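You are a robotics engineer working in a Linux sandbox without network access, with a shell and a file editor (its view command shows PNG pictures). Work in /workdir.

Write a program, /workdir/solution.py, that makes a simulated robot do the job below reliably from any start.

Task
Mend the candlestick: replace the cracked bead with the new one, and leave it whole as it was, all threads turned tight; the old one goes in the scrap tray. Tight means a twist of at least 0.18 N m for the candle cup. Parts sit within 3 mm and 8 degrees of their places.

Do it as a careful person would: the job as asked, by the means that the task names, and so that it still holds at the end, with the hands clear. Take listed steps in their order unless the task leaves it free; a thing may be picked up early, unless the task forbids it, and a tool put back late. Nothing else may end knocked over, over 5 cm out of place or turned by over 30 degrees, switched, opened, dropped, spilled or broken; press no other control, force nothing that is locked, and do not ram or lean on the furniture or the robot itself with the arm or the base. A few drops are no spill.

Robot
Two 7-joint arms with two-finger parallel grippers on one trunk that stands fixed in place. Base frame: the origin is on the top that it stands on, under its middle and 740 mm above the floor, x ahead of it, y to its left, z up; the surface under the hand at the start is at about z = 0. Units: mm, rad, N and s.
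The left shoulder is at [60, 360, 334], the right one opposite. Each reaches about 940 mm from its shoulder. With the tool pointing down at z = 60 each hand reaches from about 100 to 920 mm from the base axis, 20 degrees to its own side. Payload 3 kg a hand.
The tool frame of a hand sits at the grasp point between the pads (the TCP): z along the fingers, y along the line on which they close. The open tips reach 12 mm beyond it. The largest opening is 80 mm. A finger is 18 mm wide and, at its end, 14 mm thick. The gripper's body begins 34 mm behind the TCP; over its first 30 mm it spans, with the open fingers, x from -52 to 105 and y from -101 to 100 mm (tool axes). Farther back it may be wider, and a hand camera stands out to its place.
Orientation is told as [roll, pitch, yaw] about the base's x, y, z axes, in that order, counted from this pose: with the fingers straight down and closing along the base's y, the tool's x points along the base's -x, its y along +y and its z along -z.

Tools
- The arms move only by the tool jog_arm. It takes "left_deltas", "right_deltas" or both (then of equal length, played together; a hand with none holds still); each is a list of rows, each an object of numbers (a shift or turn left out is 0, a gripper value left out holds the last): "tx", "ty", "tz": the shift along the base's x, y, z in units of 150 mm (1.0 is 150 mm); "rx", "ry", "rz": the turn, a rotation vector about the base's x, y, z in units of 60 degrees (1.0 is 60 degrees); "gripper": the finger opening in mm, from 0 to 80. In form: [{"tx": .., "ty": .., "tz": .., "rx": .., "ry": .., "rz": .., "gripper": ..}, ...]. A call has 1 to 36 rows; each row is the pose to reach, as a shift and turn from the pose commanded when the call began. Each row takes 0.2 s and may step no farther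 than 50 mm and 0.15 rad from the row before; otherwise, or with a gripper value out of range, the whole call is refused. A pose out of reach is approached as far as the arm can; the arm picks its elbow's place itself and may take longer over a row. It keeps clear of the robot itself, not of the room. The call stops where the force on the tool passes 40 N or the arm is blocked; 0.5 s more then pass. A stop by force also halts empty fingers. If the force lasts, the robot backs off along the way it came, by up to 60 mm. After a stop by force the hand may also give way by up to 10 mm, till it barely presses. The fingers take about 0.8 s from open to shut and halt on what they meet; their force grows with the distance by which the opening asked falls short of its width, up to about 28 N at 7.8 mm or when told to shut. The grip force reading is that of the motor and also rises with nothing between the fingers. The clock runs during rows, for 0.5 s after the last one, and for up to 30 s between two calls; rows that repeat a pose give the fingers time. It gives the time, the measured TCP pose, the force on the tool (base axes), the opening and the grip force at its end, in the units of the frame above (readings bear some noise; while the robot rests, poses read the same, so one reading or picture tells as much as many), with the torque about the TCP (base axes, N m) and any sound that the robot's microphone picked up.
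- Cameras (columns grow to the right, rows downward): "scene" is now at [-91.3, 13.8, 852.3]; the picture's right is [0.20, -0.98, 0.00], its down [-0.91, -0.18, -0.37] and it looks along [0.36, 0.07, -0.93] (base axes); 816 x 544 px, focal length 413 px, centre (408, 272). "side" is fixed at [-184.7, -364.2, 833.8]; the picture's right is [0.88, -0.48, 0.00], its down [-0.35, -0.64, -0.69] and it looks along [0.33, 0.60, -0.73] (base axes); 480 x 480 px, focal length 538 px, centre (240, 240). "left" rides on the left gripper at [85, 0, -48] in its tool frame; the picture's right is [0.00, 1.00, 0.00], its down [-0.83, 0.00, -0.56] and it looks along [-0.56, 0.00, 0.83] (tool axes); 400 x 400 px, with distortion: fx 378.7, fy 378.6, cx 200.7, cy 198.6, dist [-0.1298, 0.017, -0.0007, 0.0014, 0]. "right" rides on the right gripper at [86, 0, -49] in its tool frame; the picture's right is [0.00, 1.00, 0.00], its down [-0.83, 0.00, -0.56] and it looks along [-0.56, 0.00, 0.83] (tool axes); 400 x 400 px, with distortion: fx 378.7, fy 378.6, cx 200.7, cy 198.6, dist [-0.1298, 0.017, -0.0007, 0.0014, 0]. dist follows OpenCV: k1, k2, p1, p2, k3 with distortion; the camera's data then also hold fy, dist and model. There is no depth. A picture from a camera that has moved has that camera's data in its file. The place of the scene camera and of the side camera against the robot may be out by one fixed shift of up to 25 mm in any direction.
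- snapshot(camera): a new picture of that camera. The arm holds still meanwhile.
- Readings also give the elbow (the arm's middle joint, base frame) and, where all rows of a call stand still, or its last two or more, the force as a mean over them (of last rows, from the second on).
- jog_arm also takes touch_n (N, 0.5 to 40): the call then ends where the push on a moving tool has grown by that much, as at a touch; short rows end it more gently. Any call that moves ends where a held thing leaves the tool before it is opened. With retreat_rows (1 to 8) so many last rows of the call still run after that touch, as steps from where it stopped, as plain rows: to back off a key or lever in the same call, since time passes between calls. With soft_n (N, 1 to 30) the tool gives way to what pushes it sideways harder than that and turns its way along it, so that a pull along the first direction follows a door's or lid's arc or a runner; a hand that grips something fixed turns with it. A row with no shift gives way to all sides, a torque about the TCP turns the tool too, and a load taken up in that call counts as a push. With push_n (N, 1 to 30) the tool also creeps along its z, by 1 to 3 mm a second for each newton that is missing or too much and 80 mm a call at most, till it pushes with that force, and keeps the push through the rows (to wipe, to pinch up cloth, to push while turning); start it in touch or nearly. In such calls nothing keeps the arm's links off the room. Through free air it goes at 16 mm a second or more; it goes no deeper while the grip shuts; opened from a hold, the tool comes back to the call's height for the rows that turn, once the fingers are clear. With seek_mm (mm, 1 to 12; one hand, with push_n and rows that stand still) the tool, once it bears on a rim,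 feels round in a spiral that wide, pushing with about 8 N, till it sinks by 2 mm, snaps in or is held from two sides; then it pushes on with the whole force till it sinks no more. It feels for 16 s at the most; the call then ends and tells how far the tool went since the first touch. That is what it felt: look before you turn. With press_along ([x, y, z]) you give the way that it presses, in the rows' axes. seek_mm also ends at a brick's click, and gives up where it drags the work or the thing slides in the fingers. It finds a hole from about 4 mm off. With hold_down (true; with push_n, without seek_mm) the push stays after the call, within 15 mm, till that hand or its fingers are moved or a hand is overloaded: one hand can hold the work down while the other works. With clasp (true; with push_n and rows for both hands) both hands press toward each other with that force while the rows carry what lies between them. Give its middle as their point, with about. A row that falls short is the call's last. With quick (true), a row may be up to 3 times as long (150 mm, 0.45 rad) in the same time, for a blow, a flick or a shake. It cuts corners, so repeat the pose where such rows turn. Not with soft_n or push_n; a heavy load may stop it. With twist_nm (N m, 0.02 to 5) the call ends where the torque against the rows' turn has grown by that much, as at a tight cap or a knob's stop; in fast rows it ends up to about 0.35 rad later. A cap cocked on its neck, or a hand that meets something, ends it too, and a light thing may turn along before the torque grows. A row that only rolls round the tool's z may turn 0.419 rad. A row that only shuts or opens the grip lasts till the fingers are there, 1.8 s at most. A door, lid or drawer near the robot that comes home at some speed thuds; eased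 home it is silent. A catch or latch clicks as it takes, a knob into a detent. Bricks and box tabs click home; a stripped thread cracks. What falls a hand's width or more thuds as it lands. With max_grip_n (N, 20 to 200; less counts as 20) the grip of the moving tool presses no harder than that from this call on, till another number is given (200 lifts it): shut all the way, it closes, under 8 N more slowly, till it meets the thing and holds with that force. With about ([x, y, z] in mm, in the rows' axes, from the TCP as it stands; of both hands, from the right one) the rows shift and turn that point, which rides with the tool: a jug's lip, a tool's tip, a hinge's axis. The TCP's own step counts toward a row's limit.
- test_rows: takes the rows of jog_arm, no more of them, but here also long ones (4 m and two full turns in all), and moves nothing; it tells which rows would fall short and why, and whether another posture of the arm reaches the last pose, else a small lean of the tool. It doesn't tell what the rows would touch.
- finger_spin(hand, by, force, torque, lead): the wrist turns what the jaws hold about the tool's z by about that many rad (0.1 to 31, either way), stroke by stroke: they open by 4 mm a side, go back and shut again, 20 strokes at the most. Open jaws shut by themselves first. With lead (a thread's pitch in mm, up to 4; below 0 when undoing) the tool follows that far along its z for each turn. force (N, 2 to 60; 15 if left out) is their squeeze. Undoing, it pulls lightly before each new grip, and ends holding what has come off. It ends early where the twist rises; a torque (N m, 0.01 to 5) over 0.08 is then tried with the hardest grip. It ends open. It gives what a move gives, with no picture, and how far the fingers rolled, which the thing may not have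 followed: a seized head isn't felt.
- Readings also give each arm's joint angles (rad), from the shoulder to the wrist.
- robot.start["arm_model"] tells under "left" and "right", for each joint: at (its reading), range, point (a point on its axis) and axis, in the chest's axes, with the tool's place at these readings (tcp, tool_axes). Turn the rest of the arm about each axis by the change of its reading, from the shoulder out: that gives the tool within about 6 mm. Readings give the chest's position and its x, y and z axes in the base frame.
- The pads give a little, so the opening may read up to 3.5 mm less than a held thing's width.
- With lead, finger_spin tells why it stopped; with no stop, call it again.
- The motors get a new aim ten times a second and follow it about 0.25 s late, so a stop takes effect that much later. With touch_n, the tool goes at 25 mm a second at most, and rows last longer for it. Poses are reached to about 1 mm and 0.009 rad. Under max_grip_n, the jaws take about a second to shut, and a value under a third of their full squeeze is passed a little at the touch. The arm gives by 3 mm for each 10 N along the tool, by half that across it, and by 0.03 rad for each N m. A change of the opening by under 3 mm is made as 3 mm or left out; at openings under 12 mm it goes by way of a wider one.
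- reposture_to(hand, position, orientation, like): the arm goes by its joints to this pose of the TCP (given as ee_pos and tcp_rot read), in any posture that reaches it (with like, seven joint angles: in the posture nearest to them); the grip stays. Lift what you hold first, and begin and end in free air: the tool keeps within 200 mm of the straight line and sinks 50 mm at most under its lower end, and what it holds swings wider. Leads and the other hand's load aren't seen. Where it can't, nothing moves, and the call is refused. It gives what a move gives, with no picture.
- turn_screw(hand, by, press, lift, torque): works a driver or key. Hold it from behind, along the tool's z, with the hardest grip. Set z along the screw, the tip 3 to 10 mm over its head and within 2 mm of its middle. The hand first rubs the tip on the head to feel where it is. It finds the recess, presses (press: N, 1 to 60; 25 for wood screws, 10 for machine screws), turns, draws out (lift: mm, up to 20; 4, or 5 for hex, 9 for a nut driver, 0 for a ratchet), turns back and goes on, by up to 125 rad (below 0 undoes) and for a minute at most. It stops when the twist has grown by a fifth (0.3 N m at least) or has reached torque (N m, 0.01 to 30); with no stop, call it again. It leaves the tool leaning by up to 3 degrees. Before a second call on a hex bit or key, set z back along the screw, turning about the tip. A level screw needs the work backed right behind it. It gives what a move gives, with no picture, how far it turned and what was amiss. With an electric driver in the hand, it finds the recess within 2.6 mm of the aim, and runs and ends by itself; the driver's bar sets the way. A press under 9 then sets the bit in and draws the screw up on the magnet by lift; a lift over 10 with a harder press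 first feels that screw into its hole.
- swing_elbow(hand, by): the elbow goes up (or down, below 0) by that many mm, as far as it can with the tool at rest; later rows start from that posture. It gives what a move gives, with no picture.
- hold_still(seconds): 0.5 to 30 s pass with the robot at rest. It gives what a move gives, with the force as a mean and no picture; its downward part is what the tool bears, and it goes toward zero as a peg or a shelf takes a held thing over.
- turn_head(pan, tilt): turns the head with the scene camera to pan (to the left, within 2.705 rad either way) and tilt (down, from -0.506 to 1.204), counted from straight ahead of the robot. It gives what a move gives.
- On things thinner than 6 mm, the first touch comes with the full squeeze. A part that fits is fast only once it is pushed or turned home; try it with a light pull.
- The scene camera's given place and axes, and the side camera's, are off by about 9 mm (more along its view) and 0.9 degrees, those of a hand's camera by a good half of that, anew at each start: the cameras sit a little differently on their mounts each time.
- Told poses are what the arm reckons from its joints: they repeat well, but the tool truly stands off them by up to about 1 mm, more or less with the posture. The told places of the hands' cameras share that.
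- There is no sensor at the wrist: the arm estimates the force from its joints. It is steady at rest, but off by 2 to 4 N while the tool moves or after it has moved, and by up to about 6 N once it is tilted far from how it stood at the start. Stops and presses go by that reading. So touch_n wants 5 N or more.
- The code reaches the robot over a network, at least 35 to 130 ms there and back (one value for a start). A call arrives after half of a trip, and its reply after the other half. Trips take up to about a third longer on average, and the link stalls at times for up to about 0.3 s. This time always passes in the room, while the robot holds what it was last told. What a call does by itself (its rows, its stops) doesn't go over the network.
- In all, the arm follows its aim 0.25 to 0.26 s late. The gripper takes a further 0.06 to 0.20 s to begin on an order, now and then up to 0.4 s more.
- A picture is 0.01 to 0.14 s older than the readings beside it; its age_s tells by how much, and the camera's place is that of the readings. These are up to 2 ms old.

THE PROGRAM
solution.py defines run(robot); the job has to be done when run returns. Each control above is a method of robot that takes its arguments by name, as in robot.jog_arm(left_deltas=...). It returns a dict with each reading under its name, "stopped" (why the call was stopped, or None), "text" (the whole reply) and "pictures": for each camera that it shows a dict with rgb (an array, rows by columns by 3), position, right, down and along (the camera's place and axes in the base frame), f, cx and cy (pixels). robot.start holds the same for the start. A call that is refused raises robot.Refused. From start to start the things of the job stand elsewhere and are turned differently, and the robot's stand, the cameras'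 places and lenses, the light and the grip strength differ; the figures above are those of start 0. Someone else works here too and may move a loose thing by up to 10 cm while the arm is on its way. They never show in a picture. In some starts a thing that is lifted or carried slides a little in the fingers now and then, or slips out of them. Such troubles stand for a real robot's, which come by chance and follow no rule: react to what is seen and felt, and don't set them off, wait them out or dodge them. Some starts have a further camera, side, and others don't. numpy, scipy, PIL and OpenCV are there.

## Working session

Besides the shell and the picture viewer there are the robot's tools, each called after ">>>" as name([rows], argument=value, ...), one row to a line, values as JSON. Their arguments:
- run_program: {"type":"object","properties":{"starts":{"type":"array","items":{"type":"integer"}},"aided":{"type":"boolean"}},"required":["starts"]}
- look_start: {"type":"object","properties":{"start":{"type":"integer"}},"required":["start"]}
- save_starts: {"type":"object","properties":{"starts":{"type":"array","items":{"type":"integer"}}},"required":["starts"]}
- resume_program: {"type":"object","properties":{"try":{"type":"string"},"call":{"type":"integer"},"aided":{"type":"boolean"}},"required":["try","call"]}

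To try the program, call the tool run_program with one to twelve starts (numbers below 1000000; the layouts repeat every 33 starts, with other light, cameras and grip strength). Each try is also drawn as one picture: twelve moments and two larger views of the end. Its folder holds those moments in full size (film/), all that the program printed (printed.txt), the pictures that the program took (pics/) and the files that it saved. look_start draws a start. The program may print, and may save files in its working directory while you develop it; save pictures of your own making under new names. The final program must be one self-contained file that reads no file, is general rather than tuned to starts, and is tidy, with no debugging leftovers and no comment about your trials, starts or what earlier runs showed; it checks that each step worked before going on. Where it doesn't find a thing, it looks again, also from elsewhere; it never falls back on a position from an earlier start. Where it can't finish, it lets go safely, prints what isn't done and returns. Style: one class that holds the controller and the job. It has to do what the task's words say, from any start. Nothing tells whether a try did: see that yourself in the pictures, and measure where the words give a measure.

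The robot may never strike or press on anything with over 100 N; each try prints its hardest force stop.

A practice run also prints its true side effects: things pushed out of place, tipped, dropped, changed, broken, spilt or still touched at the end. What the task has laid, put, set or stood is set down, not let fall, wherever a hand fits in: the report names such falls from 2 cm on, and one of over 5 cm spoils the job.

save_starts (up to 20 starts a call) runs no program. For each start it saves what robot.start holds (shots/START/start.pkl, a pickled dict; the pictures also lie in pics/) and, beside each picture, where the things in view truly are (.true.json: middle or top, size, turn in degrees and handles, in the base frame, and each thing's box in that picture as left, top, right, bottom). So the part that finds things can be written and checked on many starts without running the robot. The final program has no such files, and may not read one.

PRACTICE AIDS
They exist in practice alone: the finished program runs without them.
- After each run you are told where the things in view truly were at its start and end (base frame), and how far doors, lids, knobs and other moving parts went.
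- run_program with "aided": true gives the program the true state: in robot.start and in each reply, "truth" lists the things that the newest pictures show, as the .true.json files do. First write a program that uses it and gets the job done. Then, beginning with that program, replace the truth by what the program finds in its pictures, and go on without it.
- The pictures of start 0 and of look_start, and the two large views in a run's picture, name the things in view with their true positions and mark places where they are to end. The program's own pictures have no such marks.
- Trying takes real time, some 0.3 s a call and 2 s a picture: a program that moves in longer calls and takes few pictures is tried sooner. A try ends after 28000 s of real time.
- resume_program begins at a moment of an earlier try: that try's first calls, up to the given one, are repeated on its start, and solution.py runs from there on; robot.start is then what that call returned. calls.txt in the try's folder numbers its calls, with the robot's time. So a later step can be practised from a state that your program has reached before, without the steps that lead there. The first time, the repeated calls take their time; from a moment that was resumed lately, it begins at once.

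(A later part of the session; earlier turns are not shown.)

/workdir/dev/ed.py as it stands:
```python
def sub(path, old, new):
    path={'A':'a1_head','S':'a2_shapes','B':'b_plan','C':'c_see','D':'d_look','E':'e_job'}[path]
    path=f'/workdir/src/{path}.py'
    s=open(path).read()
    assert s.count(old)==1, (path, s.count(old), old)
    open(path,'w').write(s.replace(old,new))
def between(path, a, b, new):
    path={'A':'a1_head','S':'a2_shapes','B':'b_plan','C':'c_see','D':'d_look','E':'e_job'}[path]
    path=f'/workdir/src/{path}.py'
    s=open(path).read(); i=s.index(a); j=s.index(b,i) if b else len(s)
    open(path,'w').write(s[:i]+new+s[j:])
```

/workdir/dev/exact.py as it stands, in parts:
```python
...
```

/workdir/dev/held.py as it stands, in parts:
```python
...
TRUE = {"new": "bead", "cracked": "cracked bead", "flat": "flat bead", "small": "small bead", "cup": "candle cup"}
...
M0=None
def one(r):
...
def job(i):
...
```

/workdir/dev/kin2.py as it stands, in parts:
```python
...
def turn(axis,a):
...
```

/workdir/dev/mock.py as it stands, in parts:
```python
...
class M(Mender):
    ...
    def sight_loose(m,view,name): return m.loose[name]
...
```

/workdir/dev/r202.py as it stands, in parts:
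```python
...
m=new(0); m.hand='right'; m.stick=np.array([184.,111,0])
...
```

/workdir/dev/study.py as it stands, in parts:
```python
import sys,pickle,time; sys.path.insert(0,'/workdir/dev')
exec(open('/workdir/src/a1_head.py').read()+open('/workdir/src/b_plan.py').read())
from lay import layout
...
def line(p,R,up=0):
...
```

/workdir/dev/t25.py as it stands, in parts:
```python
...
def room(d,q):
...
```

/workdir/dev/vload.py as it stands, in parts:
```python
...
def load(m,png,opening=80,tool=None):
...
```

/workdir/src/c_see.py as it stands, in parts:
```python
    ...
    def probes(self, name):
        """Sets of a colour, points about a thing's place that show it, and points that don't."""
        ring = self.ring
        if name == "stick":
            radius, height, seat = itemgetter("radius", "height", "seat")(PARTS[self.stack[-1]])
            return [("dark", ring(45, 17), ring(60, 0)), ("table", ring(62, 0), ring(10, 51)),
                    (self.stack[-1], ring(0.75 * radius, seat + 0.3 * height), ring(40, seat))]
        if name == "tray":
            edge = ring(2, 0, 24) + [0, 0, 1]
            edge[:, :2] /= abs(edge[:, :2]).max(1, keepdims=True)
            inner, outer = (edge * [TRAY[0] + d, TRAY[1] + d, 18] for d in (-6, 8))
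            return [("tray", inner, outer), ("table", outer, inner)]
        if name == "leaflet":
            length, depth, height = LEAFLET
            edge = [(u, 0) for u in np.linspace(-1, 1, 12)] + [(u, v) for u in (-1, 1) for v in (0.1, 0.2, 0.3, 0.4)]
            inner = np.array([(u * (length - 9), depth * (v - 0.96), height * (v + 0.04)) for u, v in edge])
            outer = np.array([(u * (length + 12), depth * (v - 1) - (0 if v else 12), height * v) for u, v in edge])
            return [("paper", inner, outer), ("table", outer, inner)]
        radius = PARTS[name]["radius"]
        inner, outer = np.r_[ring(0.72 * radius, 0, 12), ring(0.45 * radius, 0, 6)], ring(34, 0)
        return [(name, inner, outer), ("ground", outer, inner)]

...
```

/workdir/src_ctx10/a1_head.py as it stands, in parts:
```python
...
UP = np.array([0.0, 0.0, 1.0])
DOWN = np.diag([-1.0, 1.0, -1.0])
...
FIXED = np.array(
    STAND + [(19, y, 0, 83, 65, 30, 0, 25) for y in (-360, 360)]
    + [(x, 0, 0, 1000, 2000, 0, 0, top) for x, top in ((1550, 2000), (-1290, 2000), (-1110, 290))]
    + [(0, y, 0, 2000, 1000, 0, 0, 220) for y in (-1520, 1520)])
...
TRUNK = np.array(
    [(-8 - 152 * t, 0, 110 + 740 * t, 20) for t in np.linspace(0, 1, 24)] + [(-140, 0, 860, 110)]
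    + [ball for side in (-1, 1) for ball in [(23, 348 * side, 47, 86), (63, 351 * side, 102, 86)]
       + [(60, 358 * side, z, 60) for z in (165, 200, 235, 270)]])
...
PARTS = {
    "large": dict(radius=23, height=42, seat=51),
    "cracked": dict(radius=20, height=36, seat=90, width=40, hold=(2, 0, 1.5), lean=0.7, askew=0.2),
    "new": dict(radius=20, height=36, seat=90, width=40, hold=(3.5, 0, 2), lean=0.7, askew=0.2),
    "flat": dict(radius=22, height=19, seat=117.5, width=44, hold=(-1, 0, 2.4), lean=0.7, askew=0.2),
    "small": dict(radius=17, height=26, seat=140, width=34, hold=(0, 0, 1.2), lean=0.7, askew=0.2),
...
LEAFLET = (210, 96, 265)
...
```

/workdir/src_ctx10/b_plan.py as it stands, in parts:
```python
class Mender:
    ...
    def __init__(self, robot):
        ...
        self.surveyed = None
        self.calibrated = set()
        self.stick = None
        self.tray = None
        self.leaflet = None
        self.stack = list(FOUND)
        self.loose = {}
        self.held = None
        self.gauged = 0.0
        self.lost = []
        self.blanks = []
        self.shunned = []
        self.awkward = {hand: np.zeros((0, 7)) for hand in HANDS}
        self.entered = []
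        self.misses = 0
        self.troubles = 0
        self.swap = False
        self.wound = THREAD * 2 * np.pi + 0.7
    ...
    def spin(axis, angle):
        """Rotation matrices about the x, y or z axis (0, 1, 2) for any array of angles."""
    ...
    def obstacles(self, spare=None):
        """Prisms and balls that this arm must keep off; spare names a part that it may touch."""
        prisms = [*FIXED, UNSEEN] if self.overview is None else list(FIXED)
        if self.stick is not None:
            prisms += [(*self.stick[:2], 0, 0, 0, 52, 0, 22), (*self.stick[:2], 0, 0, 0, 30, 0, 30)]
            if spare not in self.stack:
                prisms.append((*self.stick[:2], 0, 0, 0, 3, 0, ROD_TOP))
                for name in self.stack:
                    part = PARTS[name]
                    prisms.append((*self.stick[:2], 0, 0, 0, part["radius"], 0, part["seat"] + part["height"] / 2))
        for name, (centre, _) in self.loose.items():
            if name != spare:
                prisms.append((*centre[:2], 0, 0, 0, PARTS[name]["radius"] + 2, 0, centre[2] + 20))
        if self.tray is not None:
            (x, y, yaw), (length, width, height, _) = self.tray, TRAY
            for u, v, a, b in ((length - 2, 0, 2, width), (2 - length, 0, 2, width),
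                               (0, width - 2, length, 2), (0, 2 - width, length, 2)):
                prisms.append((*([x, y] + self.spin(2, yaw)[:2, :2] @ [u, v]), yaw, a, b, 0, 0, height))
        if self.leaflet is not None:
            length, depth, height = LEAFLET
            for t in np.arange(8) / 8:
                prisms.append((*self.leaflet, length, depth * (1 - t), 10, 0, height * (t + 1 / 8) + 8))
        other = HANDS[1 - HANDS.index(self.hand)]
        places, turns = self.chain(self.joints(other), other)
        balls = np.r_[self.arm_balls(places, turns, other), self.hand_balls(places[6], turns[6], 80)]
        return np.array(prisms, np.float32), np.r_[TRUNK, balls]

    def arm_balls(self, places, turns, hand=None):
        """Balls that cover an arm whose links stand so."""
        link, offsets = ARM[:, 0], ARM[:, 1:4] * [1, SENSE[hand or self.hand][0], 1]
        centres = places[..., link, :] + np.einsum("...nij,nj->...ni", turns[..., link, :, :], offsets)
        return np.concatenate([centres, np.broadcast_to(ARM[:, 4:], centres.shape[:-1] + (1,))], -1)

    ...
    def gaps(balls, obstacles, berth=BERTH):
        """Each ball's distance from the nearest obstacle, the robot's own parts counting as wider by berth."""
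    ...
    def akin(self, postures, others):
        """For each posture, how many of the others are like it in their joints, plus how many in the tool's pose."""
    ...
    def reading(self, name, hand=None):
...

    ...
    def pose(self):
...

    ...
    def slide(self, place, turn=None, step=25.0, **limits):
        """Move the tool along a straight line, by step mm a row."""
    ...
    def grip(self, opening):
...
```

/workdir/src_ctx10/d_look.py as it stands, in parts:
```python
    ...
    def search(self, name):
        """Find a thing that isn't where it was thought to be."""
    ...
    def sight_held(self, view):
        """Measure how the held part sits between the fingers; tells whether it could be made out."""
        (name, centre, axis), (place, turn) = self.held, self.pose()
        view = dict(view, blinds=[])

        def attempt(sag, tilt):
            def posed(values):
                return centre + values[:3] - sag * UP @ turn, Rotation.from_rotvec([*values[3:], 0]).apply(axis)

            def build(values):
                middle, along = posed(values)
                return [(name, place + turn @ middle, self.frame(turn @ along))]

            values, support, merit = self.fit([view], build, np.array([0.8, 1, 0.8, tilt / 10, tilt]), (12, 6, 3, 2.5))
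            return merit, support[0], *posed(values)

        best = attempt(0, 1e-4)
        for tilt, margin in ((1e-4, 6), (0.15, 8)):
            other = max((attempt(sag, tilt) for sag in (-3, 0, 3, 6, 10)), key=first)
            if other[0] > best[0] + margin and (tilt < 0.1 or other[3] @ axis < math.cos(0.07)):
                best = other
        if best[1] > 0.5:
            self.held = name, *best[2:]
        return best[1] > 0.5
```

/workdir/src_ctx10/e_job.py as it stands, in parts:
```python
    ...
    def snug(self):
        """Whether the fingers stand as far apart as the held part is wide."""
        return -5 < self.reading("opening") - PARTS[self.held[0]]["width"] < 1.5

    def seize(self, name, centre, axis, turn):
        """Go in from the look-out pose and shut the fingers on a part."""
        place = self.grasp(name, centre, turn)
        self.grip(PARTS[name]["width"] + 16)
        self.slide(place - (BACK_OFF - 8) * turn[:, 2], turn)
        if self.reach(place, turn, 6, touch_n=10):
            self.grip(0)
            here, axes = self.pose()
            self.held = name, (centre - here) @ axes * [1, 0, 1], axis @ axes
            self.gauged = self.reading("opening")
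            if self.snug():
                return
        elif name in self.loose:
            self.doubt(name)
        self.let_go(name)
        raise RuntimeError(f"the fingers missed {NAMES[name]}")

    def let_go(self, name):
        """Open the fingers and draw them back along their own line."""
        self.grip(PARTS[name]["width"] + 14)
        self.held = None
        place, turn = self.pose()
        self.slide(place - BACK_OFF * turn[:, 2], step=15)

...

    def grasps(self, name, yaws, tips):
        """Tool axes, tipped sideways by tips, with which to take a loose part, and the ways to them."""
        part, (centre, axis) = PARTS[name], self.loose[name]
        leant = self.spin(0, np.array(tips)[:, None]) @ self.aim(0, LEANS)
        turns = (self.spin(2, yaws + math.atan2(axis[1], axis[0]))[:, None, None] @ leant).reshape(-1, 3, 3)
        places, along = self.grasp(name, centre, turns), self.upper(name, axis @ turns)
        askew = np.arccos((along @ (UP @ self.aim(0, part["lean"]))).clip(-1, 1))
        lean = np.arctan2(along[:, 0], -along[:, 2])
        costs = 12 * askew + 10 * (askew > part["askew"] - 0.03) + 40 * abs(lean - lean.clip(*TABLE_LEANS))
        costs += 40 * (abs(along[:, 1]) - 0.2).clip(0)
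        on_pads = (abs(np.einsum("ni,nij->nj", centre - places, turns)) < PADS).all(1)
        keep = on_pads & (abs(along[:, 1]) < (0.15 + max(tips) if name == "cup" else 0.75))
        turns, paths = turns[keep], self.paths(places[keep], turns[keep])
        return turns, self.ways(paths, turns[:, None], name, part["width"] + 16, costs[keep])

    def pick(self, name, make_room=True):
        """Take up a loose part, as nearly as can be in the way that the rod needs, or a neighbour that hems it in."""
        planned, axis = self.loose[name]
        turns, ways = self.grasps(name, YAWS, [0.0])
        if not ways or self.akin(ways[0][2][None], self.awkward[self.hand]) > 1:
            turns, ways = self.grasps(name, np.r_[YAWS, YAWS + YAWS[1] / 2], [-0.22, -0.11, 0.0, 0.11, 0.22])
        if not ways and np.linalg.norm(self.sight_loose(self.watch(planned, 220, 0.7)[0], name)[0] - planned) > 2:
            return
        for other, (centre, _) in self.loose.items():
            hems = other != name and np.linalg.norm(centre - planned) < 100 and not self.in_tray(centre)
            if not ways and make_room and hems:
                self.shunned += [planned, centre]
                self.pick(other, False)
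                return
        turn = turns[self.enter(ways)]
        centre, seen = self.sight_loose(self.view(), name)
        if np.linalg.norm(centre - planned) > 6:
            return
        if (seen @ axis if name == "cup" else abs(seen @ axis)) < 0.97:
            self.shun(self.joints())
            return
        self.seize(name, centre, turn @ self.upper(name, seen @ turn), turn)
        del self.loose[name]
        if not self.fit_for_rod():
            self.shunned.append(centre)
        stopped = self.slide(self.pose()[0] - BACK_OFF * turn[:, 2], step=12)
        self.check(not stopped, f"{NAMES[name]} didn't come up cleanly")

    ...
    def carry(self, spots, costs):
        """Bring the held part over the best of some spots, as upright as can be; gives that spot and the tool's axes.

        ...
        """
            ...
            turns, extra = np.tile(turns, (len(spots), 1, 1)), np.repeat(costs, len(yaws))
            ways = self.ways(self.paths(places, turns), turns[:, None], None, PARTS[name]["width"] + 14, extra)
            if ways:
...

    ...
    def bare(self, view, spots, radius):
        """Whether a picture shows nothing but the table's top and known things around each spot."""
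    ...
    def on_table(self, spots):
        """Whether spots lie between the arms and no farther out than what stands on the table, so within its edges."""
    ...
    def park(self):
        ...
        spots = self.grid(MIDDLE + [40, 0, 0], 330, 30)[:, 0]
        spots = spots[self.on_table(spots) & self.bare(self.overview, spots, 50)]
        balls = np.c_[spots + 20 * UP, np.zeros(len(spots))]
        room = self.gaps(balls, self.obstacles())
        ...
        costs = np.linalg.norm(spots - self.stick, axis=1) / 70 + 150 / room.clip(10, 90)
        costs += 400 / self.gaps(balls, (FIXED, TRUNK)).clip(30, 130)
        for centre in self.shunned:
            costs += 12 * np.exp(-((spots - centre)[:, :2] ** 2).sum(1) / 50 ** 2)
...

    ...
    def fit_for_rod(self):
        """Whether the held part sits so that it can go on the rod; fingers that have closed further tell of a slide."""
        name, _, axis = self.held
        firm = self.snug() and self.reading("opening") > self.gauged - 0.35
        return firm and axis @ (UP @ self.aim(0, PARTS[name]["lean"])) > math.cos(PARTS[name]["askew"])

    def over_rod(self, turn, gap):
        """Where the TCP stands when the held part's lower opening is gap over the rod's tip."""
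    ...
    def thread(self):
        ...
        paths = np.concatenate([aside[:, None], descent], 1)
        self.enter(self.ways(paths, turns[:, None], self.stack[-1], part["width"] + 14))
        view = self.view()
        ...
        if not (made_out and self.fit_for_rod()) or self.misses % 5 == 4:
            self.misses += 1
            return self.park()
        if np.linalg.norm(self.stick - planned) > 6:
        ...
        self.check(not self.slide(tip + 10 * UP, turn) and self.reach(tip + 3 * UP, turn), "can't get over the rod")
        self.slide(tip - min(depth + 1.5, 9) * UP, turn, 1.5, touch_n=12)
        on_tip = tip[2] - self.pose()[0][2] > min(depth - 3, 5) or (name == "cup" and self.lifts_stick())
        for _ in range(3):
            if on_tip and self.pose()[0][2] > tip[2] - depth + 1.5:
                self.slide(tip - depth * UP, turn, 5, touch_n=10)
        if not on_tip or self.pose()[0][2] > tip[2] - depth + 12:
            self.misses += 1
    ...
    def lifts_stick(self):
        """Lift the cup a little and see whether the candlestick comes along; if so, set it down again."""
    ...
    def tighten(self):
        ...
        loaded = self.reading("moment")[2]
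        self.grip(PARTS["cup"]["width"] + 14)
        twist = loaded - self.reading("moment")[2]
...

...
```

```bash
cd /workdir/dev; cat > held2.py <<'EOF'
from held import *
np.set_printoptions(precision=1,suppress=True)
R=pickle.load(open('/tmp/held.pkl','rb'))
rows=[]
for i,r in enumerate(R):
    name=r['held'][0]; h=r['hand']; p=np.array(r['now'][h+'_ee_pos']); T=Rotation.from_euler('xyz',r['now'][h+'_tcp_rot']).as_matrix()@DOWN
    t=r['truth'][TRUE[name]]; tc=np.array(t['centre'],float); u=T[:,0]*[1,1,0]; u/=np.linalg.norm(u); B=np.array([u,np.cross(UP,u),UP])
    e=B@(p+T@r['held'][1]-tc); rows.append((name,e))
    if np.linalg.norm(e)>2.3: print(i,r['run'],r['k'],name,'prior-true',e,'held',r['held'][1],r['held'][2].round(1),'tilt',t.get('tilt'),'op',r['now'][h+'_opening'],'z',p[2].round())
for n in TRUE:
    E=np.array([e for a,e in rows if a==n]); print(n,np.median(E,0).round(2).tolist(),(1.48*np.median(abs(E-np.median(E,0)),0)).round(2).tolist())
EOF
python3 held2.py
```

```text
32 026_start18 27 cup prior-true [ 2.1 -0.9  2.5] held [0. 0. 6.] [-0. -0. -1.] tilt 0 op 29.8 z 86.0
37 026_start18 72 new prior-true [ 0.2  2.1 -2.8] held [ 4.4 -0.1  2.2] [ 0.7 -0.1 -0.7] tilt 24 op 37.2 z 189.0
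40 026_start18 173 flat prior-true [ 2.   1.6 -1.5] held [-5.2  0.   5.7] [ 0.6 -0.  -0.8] tilt 4 op 41.9 z 189.0
42 026_start18 179 cup prior-true [ 3.1 -0.2 -0.1] held [ 0.3 -0.   6.5] [ 0.  0. -1.] tilt 0 op 29.4 z 198.0
43 026_start19 15 cup prior-true [1.8 0.2 2.8] held [0. 0. 6.] [-0. -0. -1.] tilt 0 op 29.6 z 87.0
54 026_start19 39 flat prior-true [-0.9  0.2  2.7] held [-3.9  0.1  5.2] [ 0.6  0.  -0.8] tilt 1 op 42.2 z 188.0
69 026_start2 39 cup prior-true [ 0.9 -0.6  2.1] held [2.1 0.3 3.9] [-0.  0. -1.] tilt 0 op 29.6 z 196.0
70 026_start2 40 cup prior-true [0.2 0.  2.6] held [1.2 0.  3.8] [-0.  0. -1.] tilt 0 op 29.6 z 195.0
73 026_start2 45 cup prior-true [-0.  -0.1  2.6] held [0.9 0.4 3.8] [-0. -0. -1.] tilt 0 op 29.6 z 195.0
74 026_start2 46 cup prior-true [0.6 0.3 2.3] held [ 1.3 -0.6  4.3] [-0. -0. -1.] tilt 0 op 29.6 z 197.0
75 026_start2 47 cup prior-true [2.2 0.3 1.7] held [ 1.9 -0.6  4.3] [-0. -0. -1.] tilt 0 op 29.6 z 196.0
76 026_start2 48 cup prior-true [1.5 0.2 2.4] held [ 1.8 -0.4  3.9] [-0. -0. -1.] tilt 0 op 29.6 z 84.0
86 026_start22 35 small prior-true [1.6 0.8 4.2] held [ 2.2 -0.6  1.9] [ 0.6 -0.  -0.8] tilt 8 op 32.2 z 185.0
190 027_start14 81 cup prior-true [  1.3  -1.2 -12.8] held [0.3 0.5 5.6] [-0.  0. -1.] tilt 39 op 31.0 z 86.0
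191 027_start14 89 cup prior-true [ 4.4 -0.4  2.2] held [ 0.3 -0.   5.6] [-0.5 -0.  -0.9] tilt 32 op 29.3 z 76.0
192 027_start14 95 cup prior-true [0.1 0.9 5.5] held [0.5 0.  5.8] [-0.7  0.1 -0.7] tilt 54 op 29.0 z 78.0
211 027_start19 39 new prior-true [-1.3 -0.4  2.5] held [5.9 0.3 0.8] [ 0.6 -0.  -0.8] tilt 0 op 38.0 z 189.0
229 027_start19 63 small prior-true [ 0.2 -0.2  2.8] held [ 0.8 -0.1  1.9] [ 0.6 -0.  -0.8] tilt 0 op 32.3 z 189.0
231 027_start19 65 small prior-true [-0.3 -0.2  2.5] held [0.8 0.1 1.8] [ 0.6 -0.  -0.8] tilt 1 op 32.3 z 189.0
233 027_start19 67 small prior-true [-0.1  0.2  2.3] held [0.8 0.3 1.8] [ 0.6 -0.  -0.8] tilt 0 op 32.3 z 188.0
235 027_start19 69 small prior-true [0.2 0.1 2.6] held [ 0.9 -0.1  1.8] [ 0.6 -0.  -0.8] tilt 0 op 32.3 z 188.0
236 027_start19 70 small prior-true [-0.4 -0.1  2.5] held [1.2 0.  1.3] [ 0.6 -0.  -0.8] tilt 0 op 32.3 z 189.0
247 027_start19 265 cup prior-true [5.6 0.9 0.1] held [ 1.1 -0.2  4. ] [-0.  0. -1.] tilt 30 op 29.3 z 84.0
264 027_start2 39 new prior-true [ 0.2 -0.6  2.6] held [4.8 0.4 0. ] [ 0.6  0.  -0.8] tilt 1 op 38.1 z 188.0
274 027_start2 51 flat prior-true [-1.7 -0.5  2.1] held [-4.3  0.2  2.1] [ 0.6  0.  -0.8] tilt 1 op 42.2 z 190.0
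286 027_start2 65 small prior-true [-0.5 -0.6  2.5] held [1.9 0.7 2. ] [ 0.6 -0.  -0.8] tilt 1 op 32.0 z 189.0
293 027_start2 74 cup prior-true [ 1.8 -0.2  2. ] held [1.6 0.3 4.9] [-0.  0. -1.] tilt 0 op 29.2 z 198.0
313 027_start22 38 new prior-true [0.7 0.3 2.2] held [ 6.2 -0.1  2.2] [ 0.6 -0.  -0.8] tilt 1 op 38.3 z 190.0
337 028_start13 38 cup prior-true [-0.9  0.1  5. ] held [ 0.3 -0.   5.6] [-0.  0. -1.] tilt 1 op 29.4 z 198.0
373 028_start23 24 cracked prior-true [ 2.6  0.3 11.6] held [2.2 0.  1.6] [ 0.6  0.  -0.8] tilt 14 op 38.0 z 78.0
410 028_start30 15 cup prior-true [-0.  -0.   2.4] held [0. 0. 6.] [-0.  0. -1.] tilt 0 op 29.4 z 85.0
428 029_start35 60 cup prior-true [1.2 0.  3.2] held [ 0.1 -0.   6.4] [-0.6 -0.  -0.8] tilt 43 op 29.5 z 84.0
429 029_start35 78 cup prior-true [5.5 0.  5.4] held [-0.1 -0.   6.2] [-1.  -0.   0.3] tilt 57 op 29.1 z 75.0
431 029_start35 98 cup prior-true [2.6 0.7 2.7] held [0.4 0.  6.6] [-0.6  0.  -0.8] tilt 42 op 29.2 z 83.0
433 029_start35 105 cup prior-true [ 3.6 -0.5  2.5] held [0.1 0.  6.4] [-0.5  0.  -0.9] tilt 32 op 29.2 z 77.0
445 029_start37 24 cracked prior-true [ 0.4  0.5 11. ] held [1.7 0.  1.3] [ 0.6 -0.  -0.8] tilt 12 op 37.2 z 68.0
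455 029_start39 32 cracked prior-true [-0.1 -0.3  2.6] held [2.3 0.  1.4] [ 0.3  0.  -0.9] tilt 136 op 37.8 z 79.0
498 033_start45 15 cup prior-true [0.1 0.4 4.5] held [0. 0. 6.] [ 0.  0. -1.] tilt 0 op 29.5 z 86.0
528 033_start55 94 cup prior-true [4.  0.8 3.2] held [-0.1 -0.   5.5] [ 1.  -0.  -0.1] tilt 50 op 29.2 z 77.0
530 033_start55 105 cup prior-true [ 0.7 -0.8  2.9] held [-0.6 -0.   5.5] [ 1.  -0.  -0.1] tilt 84 op 29.4 z 81.0
580 034_start117 41 new prior-true [-0.1  0.4  3.7] held [ 5.5 -0.3 -0.1] [ 0.6  0.  -0.8] tilt 2 op 37.6 z 186.0
623 034_start25 36 cup prior-true [-0.4  0.1  4.6] held [-0.   0.   6.3] [-0.  0. -1.] tilt 1 op 29.6 z 198.0
632 034_start43 36 cup prior-true [0.1 0.3 5.3] held [ 0.3 -0.   5.7] [ 0.  0. -1.] tilt 0 op 29.4 z 198.0
662 035_start45 46 cup prior-true [-1.6  0.1  1.9] held [-0.  -0.   5.8] [-1.  -0.   0.1] tilt 111 op 29.2 z 86.0
703 035_start55 39 small prior-true [ 0.8 -0.4 -3.9] held [-1.5 -0.   3.2] [ 0.6 -0.  -0.8] tilt 47 op 32.1 z 188.0
704 035_start55 40 small prior-true [-1.1 -0.6 -3.7] held [-2.8  0.1  2.3] [ 0.6 -0.  -0.8] tilt 47 op 32.1 z 189.0
710 035_start55 50 small prior-true [-1.3 -0.4  3.5] held [ 1.9 -0.5 -1.6] [ 0.8 -0.2 -0.5] tilt 4 op 31.5 z 55.0
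730 037_start123 37 small prior-true [-1.1 -0.6  3.4] held [-0.5 -0.   1.2] [ 0.5  0.6 -0.6] tilt 9 op 32.2 z 64.0
732 037_start123 43 cup prior-true [-0.8  0.2  4.2] held [-0.1 -0.   5.8] [-0.  0. -1.] tilt 0 op 29.8 z 198.0
764 043_start129 35 new prior-true [-0.5  0.2  6.9] held [3.7 0.  1.7] [ 0.6 -0.  -0.8] tilt 2 op 38.1 z 189.0
904 044_start150 27 cup prior-true [-0.3  0.4  2.3] held [0. 0. 6.] [-0. -0. -1.] tilt 0 op 29.4 z 86.0
915 044_start151 24 cracked prior-true [-0.3  0.5  2.3] held [ 2.3 -0.   1.3] [ 0.6  0.  -0.8] tilt 15 op 37.2 z 67.0
920 044_start152 15 cup prior-true [-1.   0.3  3.8] held [0. 0. 6.] [ 0. -0. -1.] tilt 1 op 29.4 z 86.0
973 045_start153 30 flat prior-true [0.  0.4 2.3] held [-3.7 -0.   5.3] [ 0.6 -0.  -0.8] tilt 9 op 41.3 z 188.0
980 045_start154 15 cup prior-true [1.7 0.1 3.8] held [0. 0. 6.] [ 0. -0. -1.] tilt 1 op 29.4 z 86.0
1028 045_start161 15 cup prior-true [1.1 0.2 2.3] held [0. 0. 6.] [ 0.  0. -1.] tilt 0 op 29.4 z 86.0
1053 045_start164 15 cup prior-true [2.1 1.  1. ] held [0. 0. 6.] [ 0.  0. -1.] tilt 0 op 29.4 z 86.0
new [-0.05, -0.12, 0.11] [0.56, 0.47, 0.56]
cracked [-0.03, -0.08, -0.09] [0.78, 0.34, 0.44]
flat [-0.08, 0.01, 0.0] [0.63, 0.41, 0.6]
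small [-0.03, 0.0, 0.09] [0.52, 0.49, 0.46]
cup [0.01, 0.07, 0.4] [0.84, 0.44, 0.89]
```

```bash
cd /workdir; cat > dev/cupz.py <<'EOF'
import re,glob,numpy as np
for f in sorted(glob.glob('/workdir/runs/04[345]*/log.txt')+glob.glob('/workdir/runs/03[345]*/log.txt')):
    L=open(f).read().split('\n'); 
    for i,l in enumerate(L):
        if re.match(r'\[\d+\] t=.* thread',l):
            j=next((k for k in range(i+1,len(L)) if re.match(r'\[\d+\] t=|Trouble',L[k])),len(L)); blk=L[i:j+1]
            h=[x for x in blk if x.startswith('   held') and '(cup' in x]
            if not h: continue
            hz=re.search(r'\(cup, \[(.*?)\]',h[0]).group(1); z0=float(hz.split(',')[2])
            zs=[(round(182+z0-float(re.search(r' p\[(.*?)\]',x).group(1).split(',')[2]),1),round(float(re.search(r' F\[(.*?)\]',x).group(1).split(',')[2]))) for x in blk if 'touch_n' in x]
            print(f.split('/')[-2],hz,zs,blk[-1][:40] if 'tighten' not in blk[-1] else '')
EOF
python3 dev/cupz.py | cut -c1-150
```

```text
033_start45 0.08, -0.56, 5.57 [(5.8, 4)] 
033_start47 0.87, -0.28, 3.97 [(4.1, 12), (4.1, 17), (4.1, 17), (4.1, 17)] 
034_start112 0.05, -0.59, 5.36 [(5.8, 5)] 
034_start113 0.81, 0.06, 6.04 [(6.0, 5)] 
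034_start114 0.78, 0.16, 5.48 [(5.9, 3)] 
034_start115 -0.63, -0.3, 5.99 [(5.7, 1)] 
034_start116 0.1, 0.53, 5.27 [(5.7, 4)] 
034_start117 -0.41, 0.0, 5.32 [(5.3, 5)] 
034_start118 0.23, -0.48, 5.9 [(6.2, 4)] 
034_start119 0.19, -0.51, 6.12 [(5.8, 3)] 
034_start120 0.8, 0.2, 4.47 [(4.5, 8), (4.1, 12), (4.2, 16), (4.2, 16)] 
034_start121 -0.05, -0.66, 5.85 [(5.9, 1)] 
034_start25 1.01, -0.02, 9.17 [(0.9, 0)] [235] t=363 cpu=29 lifts_stick () right
034_start25 1.37, 0.42, 8.3 [(3.9, 6), (3.9, 11), (3.9, 18), (3.8, 22)] 
034_start43 0.69, -0.97, 9.17 [(4.8, 10)] 
035_start35 1.18, -0.72, 5.17 [(4.5, 9), (4.4, 12), (4.4, 12), (4.4, 12)] 
035_start39 -0.3, 0.12, 5.32 [(5.8, 1)] 
035_start45 0.13, -0.48, 5.47 [(6.0, 4)] 
035_start47 -0.85, 0.04, 5.39 [(4.9, 8)] 
035_start48 0.13, -0.65, 5.83 [(5.8, 5)] 
035_start52 -0.02, 0.21, 5.21 [(5.7, 5)] 
035_start55 -0.18, -0.01, 5.39 [(5.7, 3)] 
035_start64 0.69, 0.05, 5.31 [(5.2, 8)] 
043_start123 -0.39, 0.07, 5.68 [(5.7, -2)] 
043_start129 -0.06, -0.58, 5.27 [(5.8, 3)] 
043_start134 -0.35, 0.53, 5.49 [(5.7, 2)] 
043_start135 -1.03, 0.28, 7.43 [(3.2, 8), (7.1, 9)] 
043_start136 -0.61, 0.41, 5.73 [(6.3, 3)] 
043_start137 0.14, 0.59, 6.2 [(5.9, 3)] 
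043_start138 0.37, 0.25, 5.91 [(6.0, 1)] 
043_start139 0.1, 0.29, 5.31 [(5.7, 6)] 
043_start140 0.73, 0.12, 4.66 [(5.1, 4)] 
043_start141 1.28, -0.12, 5.52 [(5.8, 4)] 
043_start142 -0.23, 0.22, 4.45 [(4.8, 5)] 
043_start143 1.09, 0.4, 5.05 [(5.4, 3)] 
044_start144 -0.03, -0.83, 6.29 [(6.6, 2)] 
044_start145 -0.24, -0.47, 5.9 [(6.2, 3)] 
044_start146 0.19, -0.31, 6.13 [(6.0, 3)] 
044_start147 0.34, 0.48, 5.73 [(5.8, 4)] 
044_start148 0.73, 0.12, 6.45 [(6.1, 1)] 
044_start149 0.91, -0.26, 4.95 [(4.8, 5)] 
044_start150 -0.0, -0.46, 5.74 [(5.3, 4)] 
044_start151 0.89, 0.24, 5.87 [(5.6, 3)] 
044_start152 -0.14, -0.02, 5.24 [(6.0, 3)] 
044_start153 1.04, 0.42, 5.22 [(1.3, 3)] [301] t=469 cpu=55 lifts_stick () right
044_start153 1.37, 0.46, 4.79 [(1.0, 4)] [310] t=481 cpu=58 lifts_stick () right
044_start153 0.75, 0.33, 4.8 [(0.6, 3)] [320] t=493 cpu=61 lifts_stick () right
044_start153 0.84, -0.27, 4.93 [(5.0, 2)] 
044_start159 -0.14, 0.31, 6.02 [(6.3, 4)] 
044_start162 0.66, 0.31, 4.77 [(5.2, 7)] 
045_start153 1.26, 0.36, 4.57 [(4.9, 8)] 
045_start154 0.81, 0.12, 4.59 [(4.6, 6)] 
045_start155 -0.07, -0.29, 5.48 [(5.8, 3)] 
045_start156 -0.12, -0.58, 6.51 [(6.5, 7)] 
045_start157 0.51, 0.39, 6.01 [(5.6, 3)] 
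045_start158 -0.01, 0.17, 5.79 [(6.4, 3)] 
045_start160 -0.63, 0.16, 5.9 [(6.2, 4)] 
045_start161 0.24, -0.22, 6.01 [(6.0, 3)] 
045_start162 -0.04, 0.38, 5.69 [(5.9, 4)] 
045_start163 -0.4, 0.51, 5.93 [(6.5, 2)] 
045_start164 -0.24, 0.14, 6.03 [(6.1, 3)] 
045_start165 0.22, -0.72, 5.89 [(6.2, 3)] 
```

```bash
cd /workdir; cat > /tmp/e.py <<'EOF'
import sys; sys.path.insert(0,'/workdir/dev')
from ed import *
sub('D','''        """Measure how the held part sits between the fingers; tells whether it could be made out."""
        (name, centre, axis), (place, turn) = self.held, self.pose()
        view = dict(view, blinds=[])
''','''        """Measure how the held part sits between the fingers; tells whether it could be made out.

        A part in line with the fingers is seen from the side, which tells little about its distance from the
        camera, so it is taken to slide along them only.
        """
        (name, centre, axis), (place, turn) = self.held, self.pose()
        view, play = dict(view, blinds=[]), (0.06, 1, 2) if axis[2] < -0.97 else (0.8, 1, 0.8)
''')
sub('D','np.array([0.8, 1, 0.8, tilt / 10, tilt])','np.array([*play, tilt / 10, tilt])')
EOF
python3 /tmp/e.py; cd dev; cat > held3.py <<'EOF'
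from held import *
import held
from multiprocessing import Pool
R=[r for r in pickle.load(open('/tmp/held.pkl','rb')) if r['held'][0]=='cup' and r['held'][2][2]<-.97]
held.R=R
def j(i):
    r=R[i]; m,v=one(r); h0=m.held; out=held.job(i); return out+(h0[1],held.M0.held[1])
res=Pool(2).map(j,range(len(R)),8)
for lab,sel in (('at rod',[i for i,r in enumerate(R) if r['now'][r['hand']+'_ee_pos'][2]>150]),('park',[i for i,r in enumerate(R) if r['now'][r['hand']+'_ee_pos'][2]<150])):
    E=np.array([res[i][2] for i in sel]); P=np.array([res[i][3] for i in sel]); lat=np.hypot(*E[:,:2].T)
    print(lab,len(sel),'fail',sum(not res[i][1] for i in sel),'med',np.median(E,0).round(2),'mad',(1.48*np.median(abs(E-np.median(E,0)),0)).round(2),'lat>1.5',(lat>1.5).sum(),'>2',(lat>2).sum(),'z>2',(abs(E[:,2])>2).sum(),'tilt',sum(abs(res[i][4])>3 for i in sel),'prior mad',(1.48*np.median(abs(P-np.median(P,0)),0)).round(2))
    D=np.array([res[i][6]-res[i][5] for i in sel]); print('  change',np.median(D,0).round(2),(1.48*np.median(abs(D-np.median(D,0)),0)).round(2))
    for i in sorted(sel,key=lambda i:-np.linalg.norm(res[i][2]))[:10]: print('  ',R[i]['run'],R[i]['k'],res[i][1],res[i][2].round(1),res[i][3].round(1),round(res[i][4]),res[i][5].round(1),res[i][6].round(1))
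    print('  sagged',[(R[i]['run'],R[i]['k'],res[i][6][2].round(1),res[i][3][2].round(1)) for i in sel if abs(res[i][6][2]-6)>2 and lab=='at rod'])
EOF
time python3 held3.py; python3 r202.py | grep "True"
```

```text
at rod 137 fail 0 med [-0.34  0.08  0.56] mad [0.84 0.49 0.86] lat>1.5 14 >2 2 z>2 4 tilt 0 prior mad [0.85 0.42 0.59]
  change [ 0.    0.07 -0.22] [0.01 0.46 0.62]
   026_start18 179 True [3.1 0.8 1.2] [ 3.1 -0.2 -0.1] 0 [ 0.3 -0.   6.5] [ 0.3 -1.   5.2]
   026_start2 47 True [2.2 0.2 2.3] [2.2 0.3 1.7] 0 [ 1.9 -0.6  4.3] [ 1.9 -0.4  3.8]
   026_start2 39 True [ 0.9 -0.1  2.7] [ 0.9 -0.6  2.1] 0 [2.1 0.3 3.9] [ 2.1 -0.2  3.3]
   027_start2 74 True [1.8 0.2 2.1] [ 1.8 -0.2  2. ] 0 [1.6 0.3 4.9] [ 1.6 -0.   4.8]
   026_start19 47 True [0.3 0.2 2.4] [0.3 0.6 1.8] 0 [ 0.3 -0.5  4.5] [ 0.2 -0.2  3.9]
   026_start19 46 True [1.  0.2 2. ] [ 1.  -0.3  0.5] 0 [0.  0.  6.1] [ 0.  -0.5  4.6]
   028_start17 37 True [-0.6 -1.8  1.1] [-0.6 -1.3  0.3] 0 [-0.1  0.   6.3] [-0.1  0.5  5.5]
   027_start19 81 True [ 1.  -0.   1.8] [1.  0.3 0.5] 0 [ 1.3 -0.7  4.5] [ 1.3 -0.3  3.2]
   026_start2 40 True [ 0.2 -0.4  2. ] [0.2 0.  2.6] 0 [1.2 0.  3.8] [1.3 0.4 4.4]
   026_start2 45 True [-0.   0.9  1.8] [-0.  -0.1  2.6] 0 [0.9 0.4 3.8] [ 0.9 -0.6  4.6]
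  sagged [('026_start19', 47, np.float64(3.9), np.float64(1.8)), ('026_start2', 39, np.float64(3.3), np.float64(2.1)), ('026_start2', 47, np.float64(3.8), np.float64(1.7)), ('027_start19', 81, np.float64(3.2), np.float64(0.5)), ('028_start13', 38, np.float64(9.8), np.float64(5.0)), ('034_start25', 36, np.float64(9.9), np.float64(4.6)), ('034_start25', 38, np.float64(8.6), np.float64(0.7)), ('034_start43', 36, np.float64(9.5), np.float64(5.3)), ('037_start123', 43, np.float64(9.8), np.float64(4.2)), ('037_start123', 45, np.float64(8.8), np.float64(2.2))]
park 110 fail 2 med [0.21 0.07 0.87] mad [0.66 0.69 0.66] lat>1.5 8 >2 3 z>2 7 tilt 2 prior mad [0.67 0.42 0.59]
  change [ 0.    0.01 -0.01] [0.01 0.53 0.73]
   027_start14 81 False [  1.3  -1.2 -12.8] [  1.3  -1.2 -12.8] -39 [0.3 0.5 5.6] [0.3 0.5 5.6]
   027_start19 265 True [5.6 0.4 6.1] [5.6 0.9 0.1] -8 [ 1.1 -0.2  4. ] [ 1.   0.3 -2. ]
   045_start154 15 False [1.7 0.1 3.8] [1.7 0.1 3.8] -1 [0. 0. 6.] [0. 0. 6.]
   026_start18 27 True [ 2.2 -1.1  1.8] [ 2.1 -0.9  2.5] 0 [0. 0. 6.] [0.  0.2 6.7]
   045_start164 15 True [2.1 0.3 2.1] [2.1 1.  1. ] 0 [0. 0. 6.] [-0.   0.7  4.9]
   026_start2 48 True [1.4 0.4 2.3] [1.5 0.2 2.4] 0 [ 1.8 -0.4  3.9] [ 1.7 -0.6  3.9]
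   034_start118 15 True [1.  0.2 2.5] [1.1 0.5 0.6] 0 [0. 0. 6.] [-0.   0.3  4.1]
   045_start161 15 True [1.1 0.7 2.2] [1.1 0.2 2.3] 0 [0. 0. 6.] [-0.  -0.5  6.1]
   026_start19 15 True [1.8 0.  1.8] [1.8 0.2 2.8] 0 [0. 0. 6.] [-0.   0.2  7. ]
   026_start2 15 True [1.  0.6 1.9] [1.  0.2 1.5] 0 [0. 0. 6.] [ 0.  -0.4  5.6]
  sagged []
126 True ('cup', array([-0.  , -0.95,  4.89]), array([-0., -0., -1.]))
132 True ('cup', array([-0.01, -0.96,  4.9 ]), array([-0.,  0., -1.]))
295 True ('cup', array([-0.  , -0.97,  5.63]), array([-0., -0., -1.]))
304 True ('cup', array([-0.  , -0.97,  5.6 ]), array([-0., -0., -1.]))
295 True ('cup', array([ 0.3 , -0.95,  5.31]), array([-0.,  0., -1.]))
304 True ('cup', array([ 0.3 , -0.97,  5.3 ]), array([-0.,  0., -1.]))
295 True ('cup', array([-0.3 , -1.  ,  5.93]), array([-0., -0., -1.]))
304 True ('cup', array([-0.3 , -0.95,  5.91]), array([-0., -0., -1.]))
real	1m51.085s
user	3m25.857s
sys	0m1.145s
```

```bash
cd /workdir; cat > /tmp/e.py <<'EOF'
import sys,re; sys.path.insert(0,'/workdir/dev')
from ed import *
# acceptance on the rod
between('E','''        self.slide(tip - min(depth + 1.5, 9) * UP''','''            self.misses += 1
            self.slide(tip + 10 * UP, turn, 6)''','''        self.slide(tip - min(depth + 1.5, 9) * UP, turn, 1.5, touch_n=12)
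        for _ in range(3):
            if min(depth / 2, 5) < tip[2] - self.pose()[0][2] < depth - 1.5:
                self.slide(tip - depth * UP, turn, 5, touch_n=10)
        if tip[2] - self.pose()[0][2] < max(depth - 12, 4) and not (name == "cup" and self.lifts_stick()):
''')
sub('E','''        """Whether the held part sits so that it can go on the rod; fingers that have closed further tell of a slide."""
        name, _, axis = self.held
        firm = self.snug() and self.reading("opening") > self.gauged - 0.35
''','''        """Whether the held part sits so that it can go on the rod; fingers that have closed further tell of a slide."""
        name, centre, axis = self.held
        firm = self.snug() and self.reading("opening") > self.gauged - 0.35
        if name == "cup" and abs(centre[2] - PARTS[name]["hold"][2]) > 2.5 + self.misses:
            return False
''')
# the width between the fingers
sub('A','''        self.gauged = 0.0
''','''        self.width = 0.0
        self.gauged = 0.0
''')
sub('E','''self.reading("opening") - PARTS[self.held[0]]["width"] < 1.5''','''self.reading("opening") - self.width < 1.5''')
sub('E','''        self.grip(PARTS[name]["width"] + 16)
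''','''        self.width = PARTS[name]["height" if name == "cup" and abs(axis @ turn[:, 1]) > 0.7 else "width"]
        self.grip(self.width + 16)
''')
sub('E','''    def let_go(self, name):
        """Open the fingers and draw them back along their own line."""
        self.grip(PARTS[name]["width"] + 14)
''','''    def let_go(self):
        """Open the fingers and draw them back along their own line."""
        self.grip(self.width + 14)
''')
sub('E','''None, PARTS[name]["width"] + 14, extra)''','''None, self.width + 14, extra)''')
sub('E','''self.stack[-1], part["width"] + 14))''','''self.stack[-1], self.width + 14))''')
sub('E','''self.grip(PARTS["cup"]["width"] + 14)''','''self.grip(self.width + 14)''')
p='/workdir/src/e_job.py'; s=open(p).read()
s=re.sub(r'self\.let_go\((name|"cup"|self\.held\[0\])\)','self.let_go()',s); open(p,'w').write(s)
# end to end
sub('E','''    def grasps(self, name, yaws, tips):
        """Tool axes, tipped sideways by tips, with which to take a loose part, and the ways to them."""''','''    def grasps(self, name, yaws, tips, by="width"):
        """Tool axes, tipped sideways by tips, that take a loose part by its width or height, and the ways to them."""''')
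sub('E','''        keep = on_pads & (abs(along[:, 1]) < (0.15 + max(tips) if name == "cup" else 0.75))
''','''        across = abs(along[:, 1])
        keep = on_pads & (across > 0.97 if by == "height" else across < (0.15 + max(tips) if name == "cup" else 0.75))
''')
sub('E','''name, part["width"] + 16, costs[keep])''','''name, part[by] + 16, costs[keep])''')
sub('E','''        if not ways and np.linalg.norm(self.sight_loose(''','''        if name == "cup" and axis[2] < 0.5 and (not ways or self.akin(ways[0][2][None], self.awkward[self.hand]) > 2):
            turns, ways = self.grasps(name, np.array([-np.pi, np.pi]) / 2, [-0.11, 0.0, 0.11], "height")
        if not ways and np.linalg.norm(self.sight_loose(''')
# the leaflet leaves room for what lies against it
sub('A' if 'for t in np.arange(8) / 8' in open('/workdir/src/a1_head.py').read() else 'B','''            length, depth, height = LEAFLET
            for t in np.arange(8) / 8:
                prisms.append((*self.leaflet, length, depth * (1 - t), 10, 0, height * (t + 1 / 8) + 8))
''','''            (length, depth, height), margin = LEAFLET, self.leaflet_margin(spare)
            for t in np.arange(8) / 8:
                prisms.append((*self.leaflet, length, depth * (1 - t), margin, 0, height * (t + 1 / 8) + 8))
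''')
sub('A' if 'def arm_balls' in open('/workdir/src/a1_head.py').read() else 'B','''    def arm_balls(self''','''    def leaflet_margin(self, name):
        """How much wider to count the leaflet; less where a part that lies close shows that it leaves that room."""
        if name not in self.loose:
            return 10
        along, across = abs((self.loose[name][0][:2] - self.leaflet[:2]) @ self.spin(2, self.leaflet[2])[:2, :2])
        return np.clip(across - LEAFLET[1] - 21, -20, 10) if along < LEAFLET[0] + 10 else 10

    def arm_balls(self''')
# spots that the overview doubts come last
sub('E','''        spots = spots[self.on_table(spots) & self.bare(self.overview, spots, 50)]
''','''        spots = spots[self.on_table(spots)]
''')
sub('E','''        costs += 400 / self.gaps(balls, (FIXED, TRUNK)).clip(30, 130)
''','''        costs += 400 / self.gaps(balls, (FIXED, TRUNK)).clip(30, 130) + 40 * ~self.bare(self.overview, spots, 50)
''')
EOF
python3 /tmp/e.py; grep -n "let_go\|\"width\"" src/*.py | cut -c1-150; cat dev/mock.py | head -90; cat exp/p11.py
```

```text
src/e_job.py:14:        spread = PARTS[name]["width"] / 2 + 22
src/e_job.py:29:        return -5 < self.reading("opening") - PARTS[self.held[0]]["width"] < 1.5
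src/e_job.py:34:        self.grip(PARTS[name]["width"] + 16)
src/e_job.py:45:        self.let_go(name)
src/e_job.py:48:    def let_go(self, name):
src/e_job.py:50:        self.grip(PARTS[name]["width"] + 14)
src/e_job.py:61:        turn = turns[self.enter(self.ways(paths, turns[:, None], name, part["width"] + 16))]
src/e_job.py:87:        return turns, self.ways(paths, turns[:, None], name, part["width"] + 16, costs[keep])
src/e_job.py:141:            ways = self.ways(self.paths(places, turns), turns[:, None], None, PARTS[name]["width"] + 14, extra)
src/e_job.py:159:        self.let_go(name)
src/e_job.py:238:        self.enter(self.ways(paths, turns[:, None], self.stack[-1], part["width"] + 14))
src/e_job.py:262:        self.let_go(name)
src/e_job.py:294:            self.let_go("cup")
src/e_job.py:306:            self.let_go("cup")
src/e_job.py:310:            self.let_go("cup")
src/e_job.py:337:        self.grip(PARTS["cup"]["width"] + 14)
src/e_job.py:339:        self.let_go("cup")
src/e_job.py:355:            self.let_go(self.held[0])
src/e_job.py:404:        self.let_go(self.held[0])
from vload import *
from lay import layout
import io,contextlib
SCENES=pickle.load(open('/workdir/dev/scenes.pkl','rb'))
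class Bot:
    class Refused(Exception): pass
    def __init__(s,n):
        s.start=pickle.load(open(f'/workdir/shots/{n}/start.pkl','rb')); s.st={k:v for k,v in s.start.items() if k not in('pictures','truth')}; s.calls=0; s.worst=(99,''); s.path=0
    def setq(s,h,q):
        m=s.m; pl,tu=m.chain(q,h); s.st=dict(s.st); s.st[h+'_joint angles']=list(q); s.st[h+'_ee_pos']=list(pl[6]); s.st[h+'_tcp_rot']=list(Rotation.from_matrix(tu[6]@DOWN).as_euler('xyz'))
    def reposture_to(s,hand,position,like,orientation):
        s.calls+=1; s.path+=np.linalg.norm((np.array(like)-s.st[hand+'_joint angles'])*EFFORT); s.setq(hand,np.array(like)); s.m.flip+=abs(like[4])>1.9; return s.st
    def turn_head(s,**k): return s.st
    def jog_arm(s,**k):
        s.calls+=1; m=s.m; h=m.hand; p,R=m.pose(); q=m.joints(); s.st=dict(s.st,stopped=None)
        for r in k[h+'_deltas']:
            if 'gripper' in r:
                s.st[h+'_opening']=r['gripper'] if r['gripper'] else PARTS[m.gripping]['width']-1.; s.st[h+'_grip_force']=30
                s.st[h+'_moment']=[0,0,0 if r['gripper'] else .3]; continue
            P=p+150*np.array([r['tx'],r['ty'],r['tz']]); T=Rotation.from_rotvec(np.array([r['rx'],r['ry'],r['rz']])*np.pi/3).as_matrix()@R
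            q2=m.follow(m.follow(q,P,T),P,T)
            if m.slack(q2)<-0.005: print('   LIMIT',q2.round(2)); break
            q=q2; s.setq(h,q)
        return s.st
class M(Mender):
    flip=0
    def truth(m,t):
        tr=t['scrap tray']; m.T=dict(stick=np.array([*t['candle cup']['centre'][:2],0.]),tray=(*(tr.get('top') or tr['centre'])[:2],math.radians(tr['yaw'])),new=np.array(t['bead']['centre']))
        l=t.get('candlestick leaflet'); m.T['leaflet']=l and (*l['centre'][:2],math.radians(l['yaw']))
    def view(m,camera=None):
        if camera!='scene': return dict(axes=np.eye(3))
        return load(new(0),SCENES[m.n%33])
    def notice(m,view,name,centre=0,radius=0):
        if name=='new': m.loose[name]=m.T[name],UP
        elif name in m.T: setattr(m,name,m.T[name])
        return True
    def seize(m,name,*a): m.gripping=name; return super().seize(name,*a)
    def fit_stick(m,views,stack,*a,**k): return m.stack_bodies(m.T['stick'],stack), np.ones(7)*(m.stick[2]<5)
    def sight_loose(m,view,name): return m.loose[name]
    def set_down(m,spot,turn): m.spots.append(spot); return super().set_down(spot,turn)
    def sight_held(m,view): return True
    def sees_through(m,view,middle): return False
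    def bare(m,view,spots,radius): return Mender.bare(m,view,spots,radius) if 'rgb' in view else np.ones(len(spots),bool)
def play(n,edit=None,quiet=True):
    b=Bot(n); m=b.m=M(b); m.truth(layout(n)); m.n=n; m.spots=[]; t0=time.time()
    for h in HANDS: b.setq(h,np.array(b.st[h+'_joint angles']))
    m.now=b.st
    if edit: edit(m)
    log=[]
    for name in ('calibrate','unscrew','take_bead','pick','park','scrap','thread','tighten','take_over'):
        def g(*a,f=getattr(m,name),name=name):
            log.append(name[:4]+''.join('.'+str(x)[:2] for x in a))
            try: return f(*a)
            except Exception as e: log[-1]+='!'+m.hand[0]+('' if isinstance(e,LookupError) else str(e)[-14:]); raise
        setattr(m,name,g)
    f=io.StringIO()
    with contextlib.redirect_stdout(f): m.run()
    out=f.getvalue(); L=[]
    for l in log:
        if L and L[-1][0]==l: L[-1][1]+=1
        else: L.append([l,1])
    s=' '.join(l+(f'*{c}' if c>1 else '') for l,c in L)
    print(n,'OK' if m.tight else 'FAIL',m.T['stick'][:2].round(),m.T['new'][:2].round(),m.hand[0],'calls',b.calls,f'path {b.path:.0f} flips {m.flip} limit {out.count("LIMIT")} tr {out.count("Trouble")} {time.time()-t0:.0f}s parks {log.count("park")} {[tuple(int(v) for v in p[:2]) for p in m.spots]}',s[:420] if out.count('Trouble') or not quiet else '',flush=True)
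    return m
if __name__=='__main__':
    from multiprocessing import Pool
    def job(n): play(n)
    Pool(2).map(job,[int(a) for a in sys.argv[1:]] or range(33),1)


def prepare(m):
    plan = {"done": set()}
    layout = int(abs(m.robot.start["right_ee_pos"][0]) * 10) % 3
    victim = ("new", "flat", "small")[layout]
    dropper = ("small", "new", "flat")[layout]
    print("INJECT beside", victim, "onto", dropper)
    over_rod, thread, slide = m.over_rod, m.thread, m.slide

    def bad_thread():
        name = m.held[0]
        if name == victim and name not in plan["done"]:
            plan["done"].add(name)
            turns = m.uprights(YAWS)
            spots = m.stick + m.ring(115, 0, 12)
            spots = spots[m.on_table(spots)]
            room = m.gaps(np.c_[spots + 20 * UP, np.zeros(len(spots))], m.obstacles())
            spot, turn = m.carry(spots[np.argsort(-room)[:4]], np.zeros(4))
            m.slide(m.landing(spot, turn) + 3 * UP, turn)
            m.let_go(name)
            view = m.watch(m.stick + PARTS[name]["seat"] * UP, 150, 0.6)[0]
            if not m.joins_stack(view, name):
                m.miss(name, m.stick)
            print("WRONGLY JOINED")
            return
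        if name == dropper and name not in plan["done"]:
            plan["done"].add(name)
            joins = m.joins_stack
            def once(view, n):
                m.joins_stack = joins
                return False
            m.joins_stack = once
        return thread()
    m.thread = bad_threadTraceback (most recent call last):
  File "/tmp/e.py", line 21, in <module>
    sub('A','''        self.gauged = 0.0
    ~~~^^^^^^^^^^^^^^^^^^^^^^^^^^^^^^^^^
    ''','''        self.width = 0.0
    ^^^^^^^^^^^^^^^^^^^^^^^^^^^^^^^
            self.gauged = 0.0
            ^^^^^^^^^^^^^^^^^
    ''')
    ^^^^
  File "/workdir/dev/ed.py", line 5, in sub
    assert s.count(old)==1, (path, s.count(old), old)
           ^^^^^^^^^^^^^^^
AssertionError: ('/workdir/src/a1_head.py', 0, '        self.gauged = 0.0\n')
```

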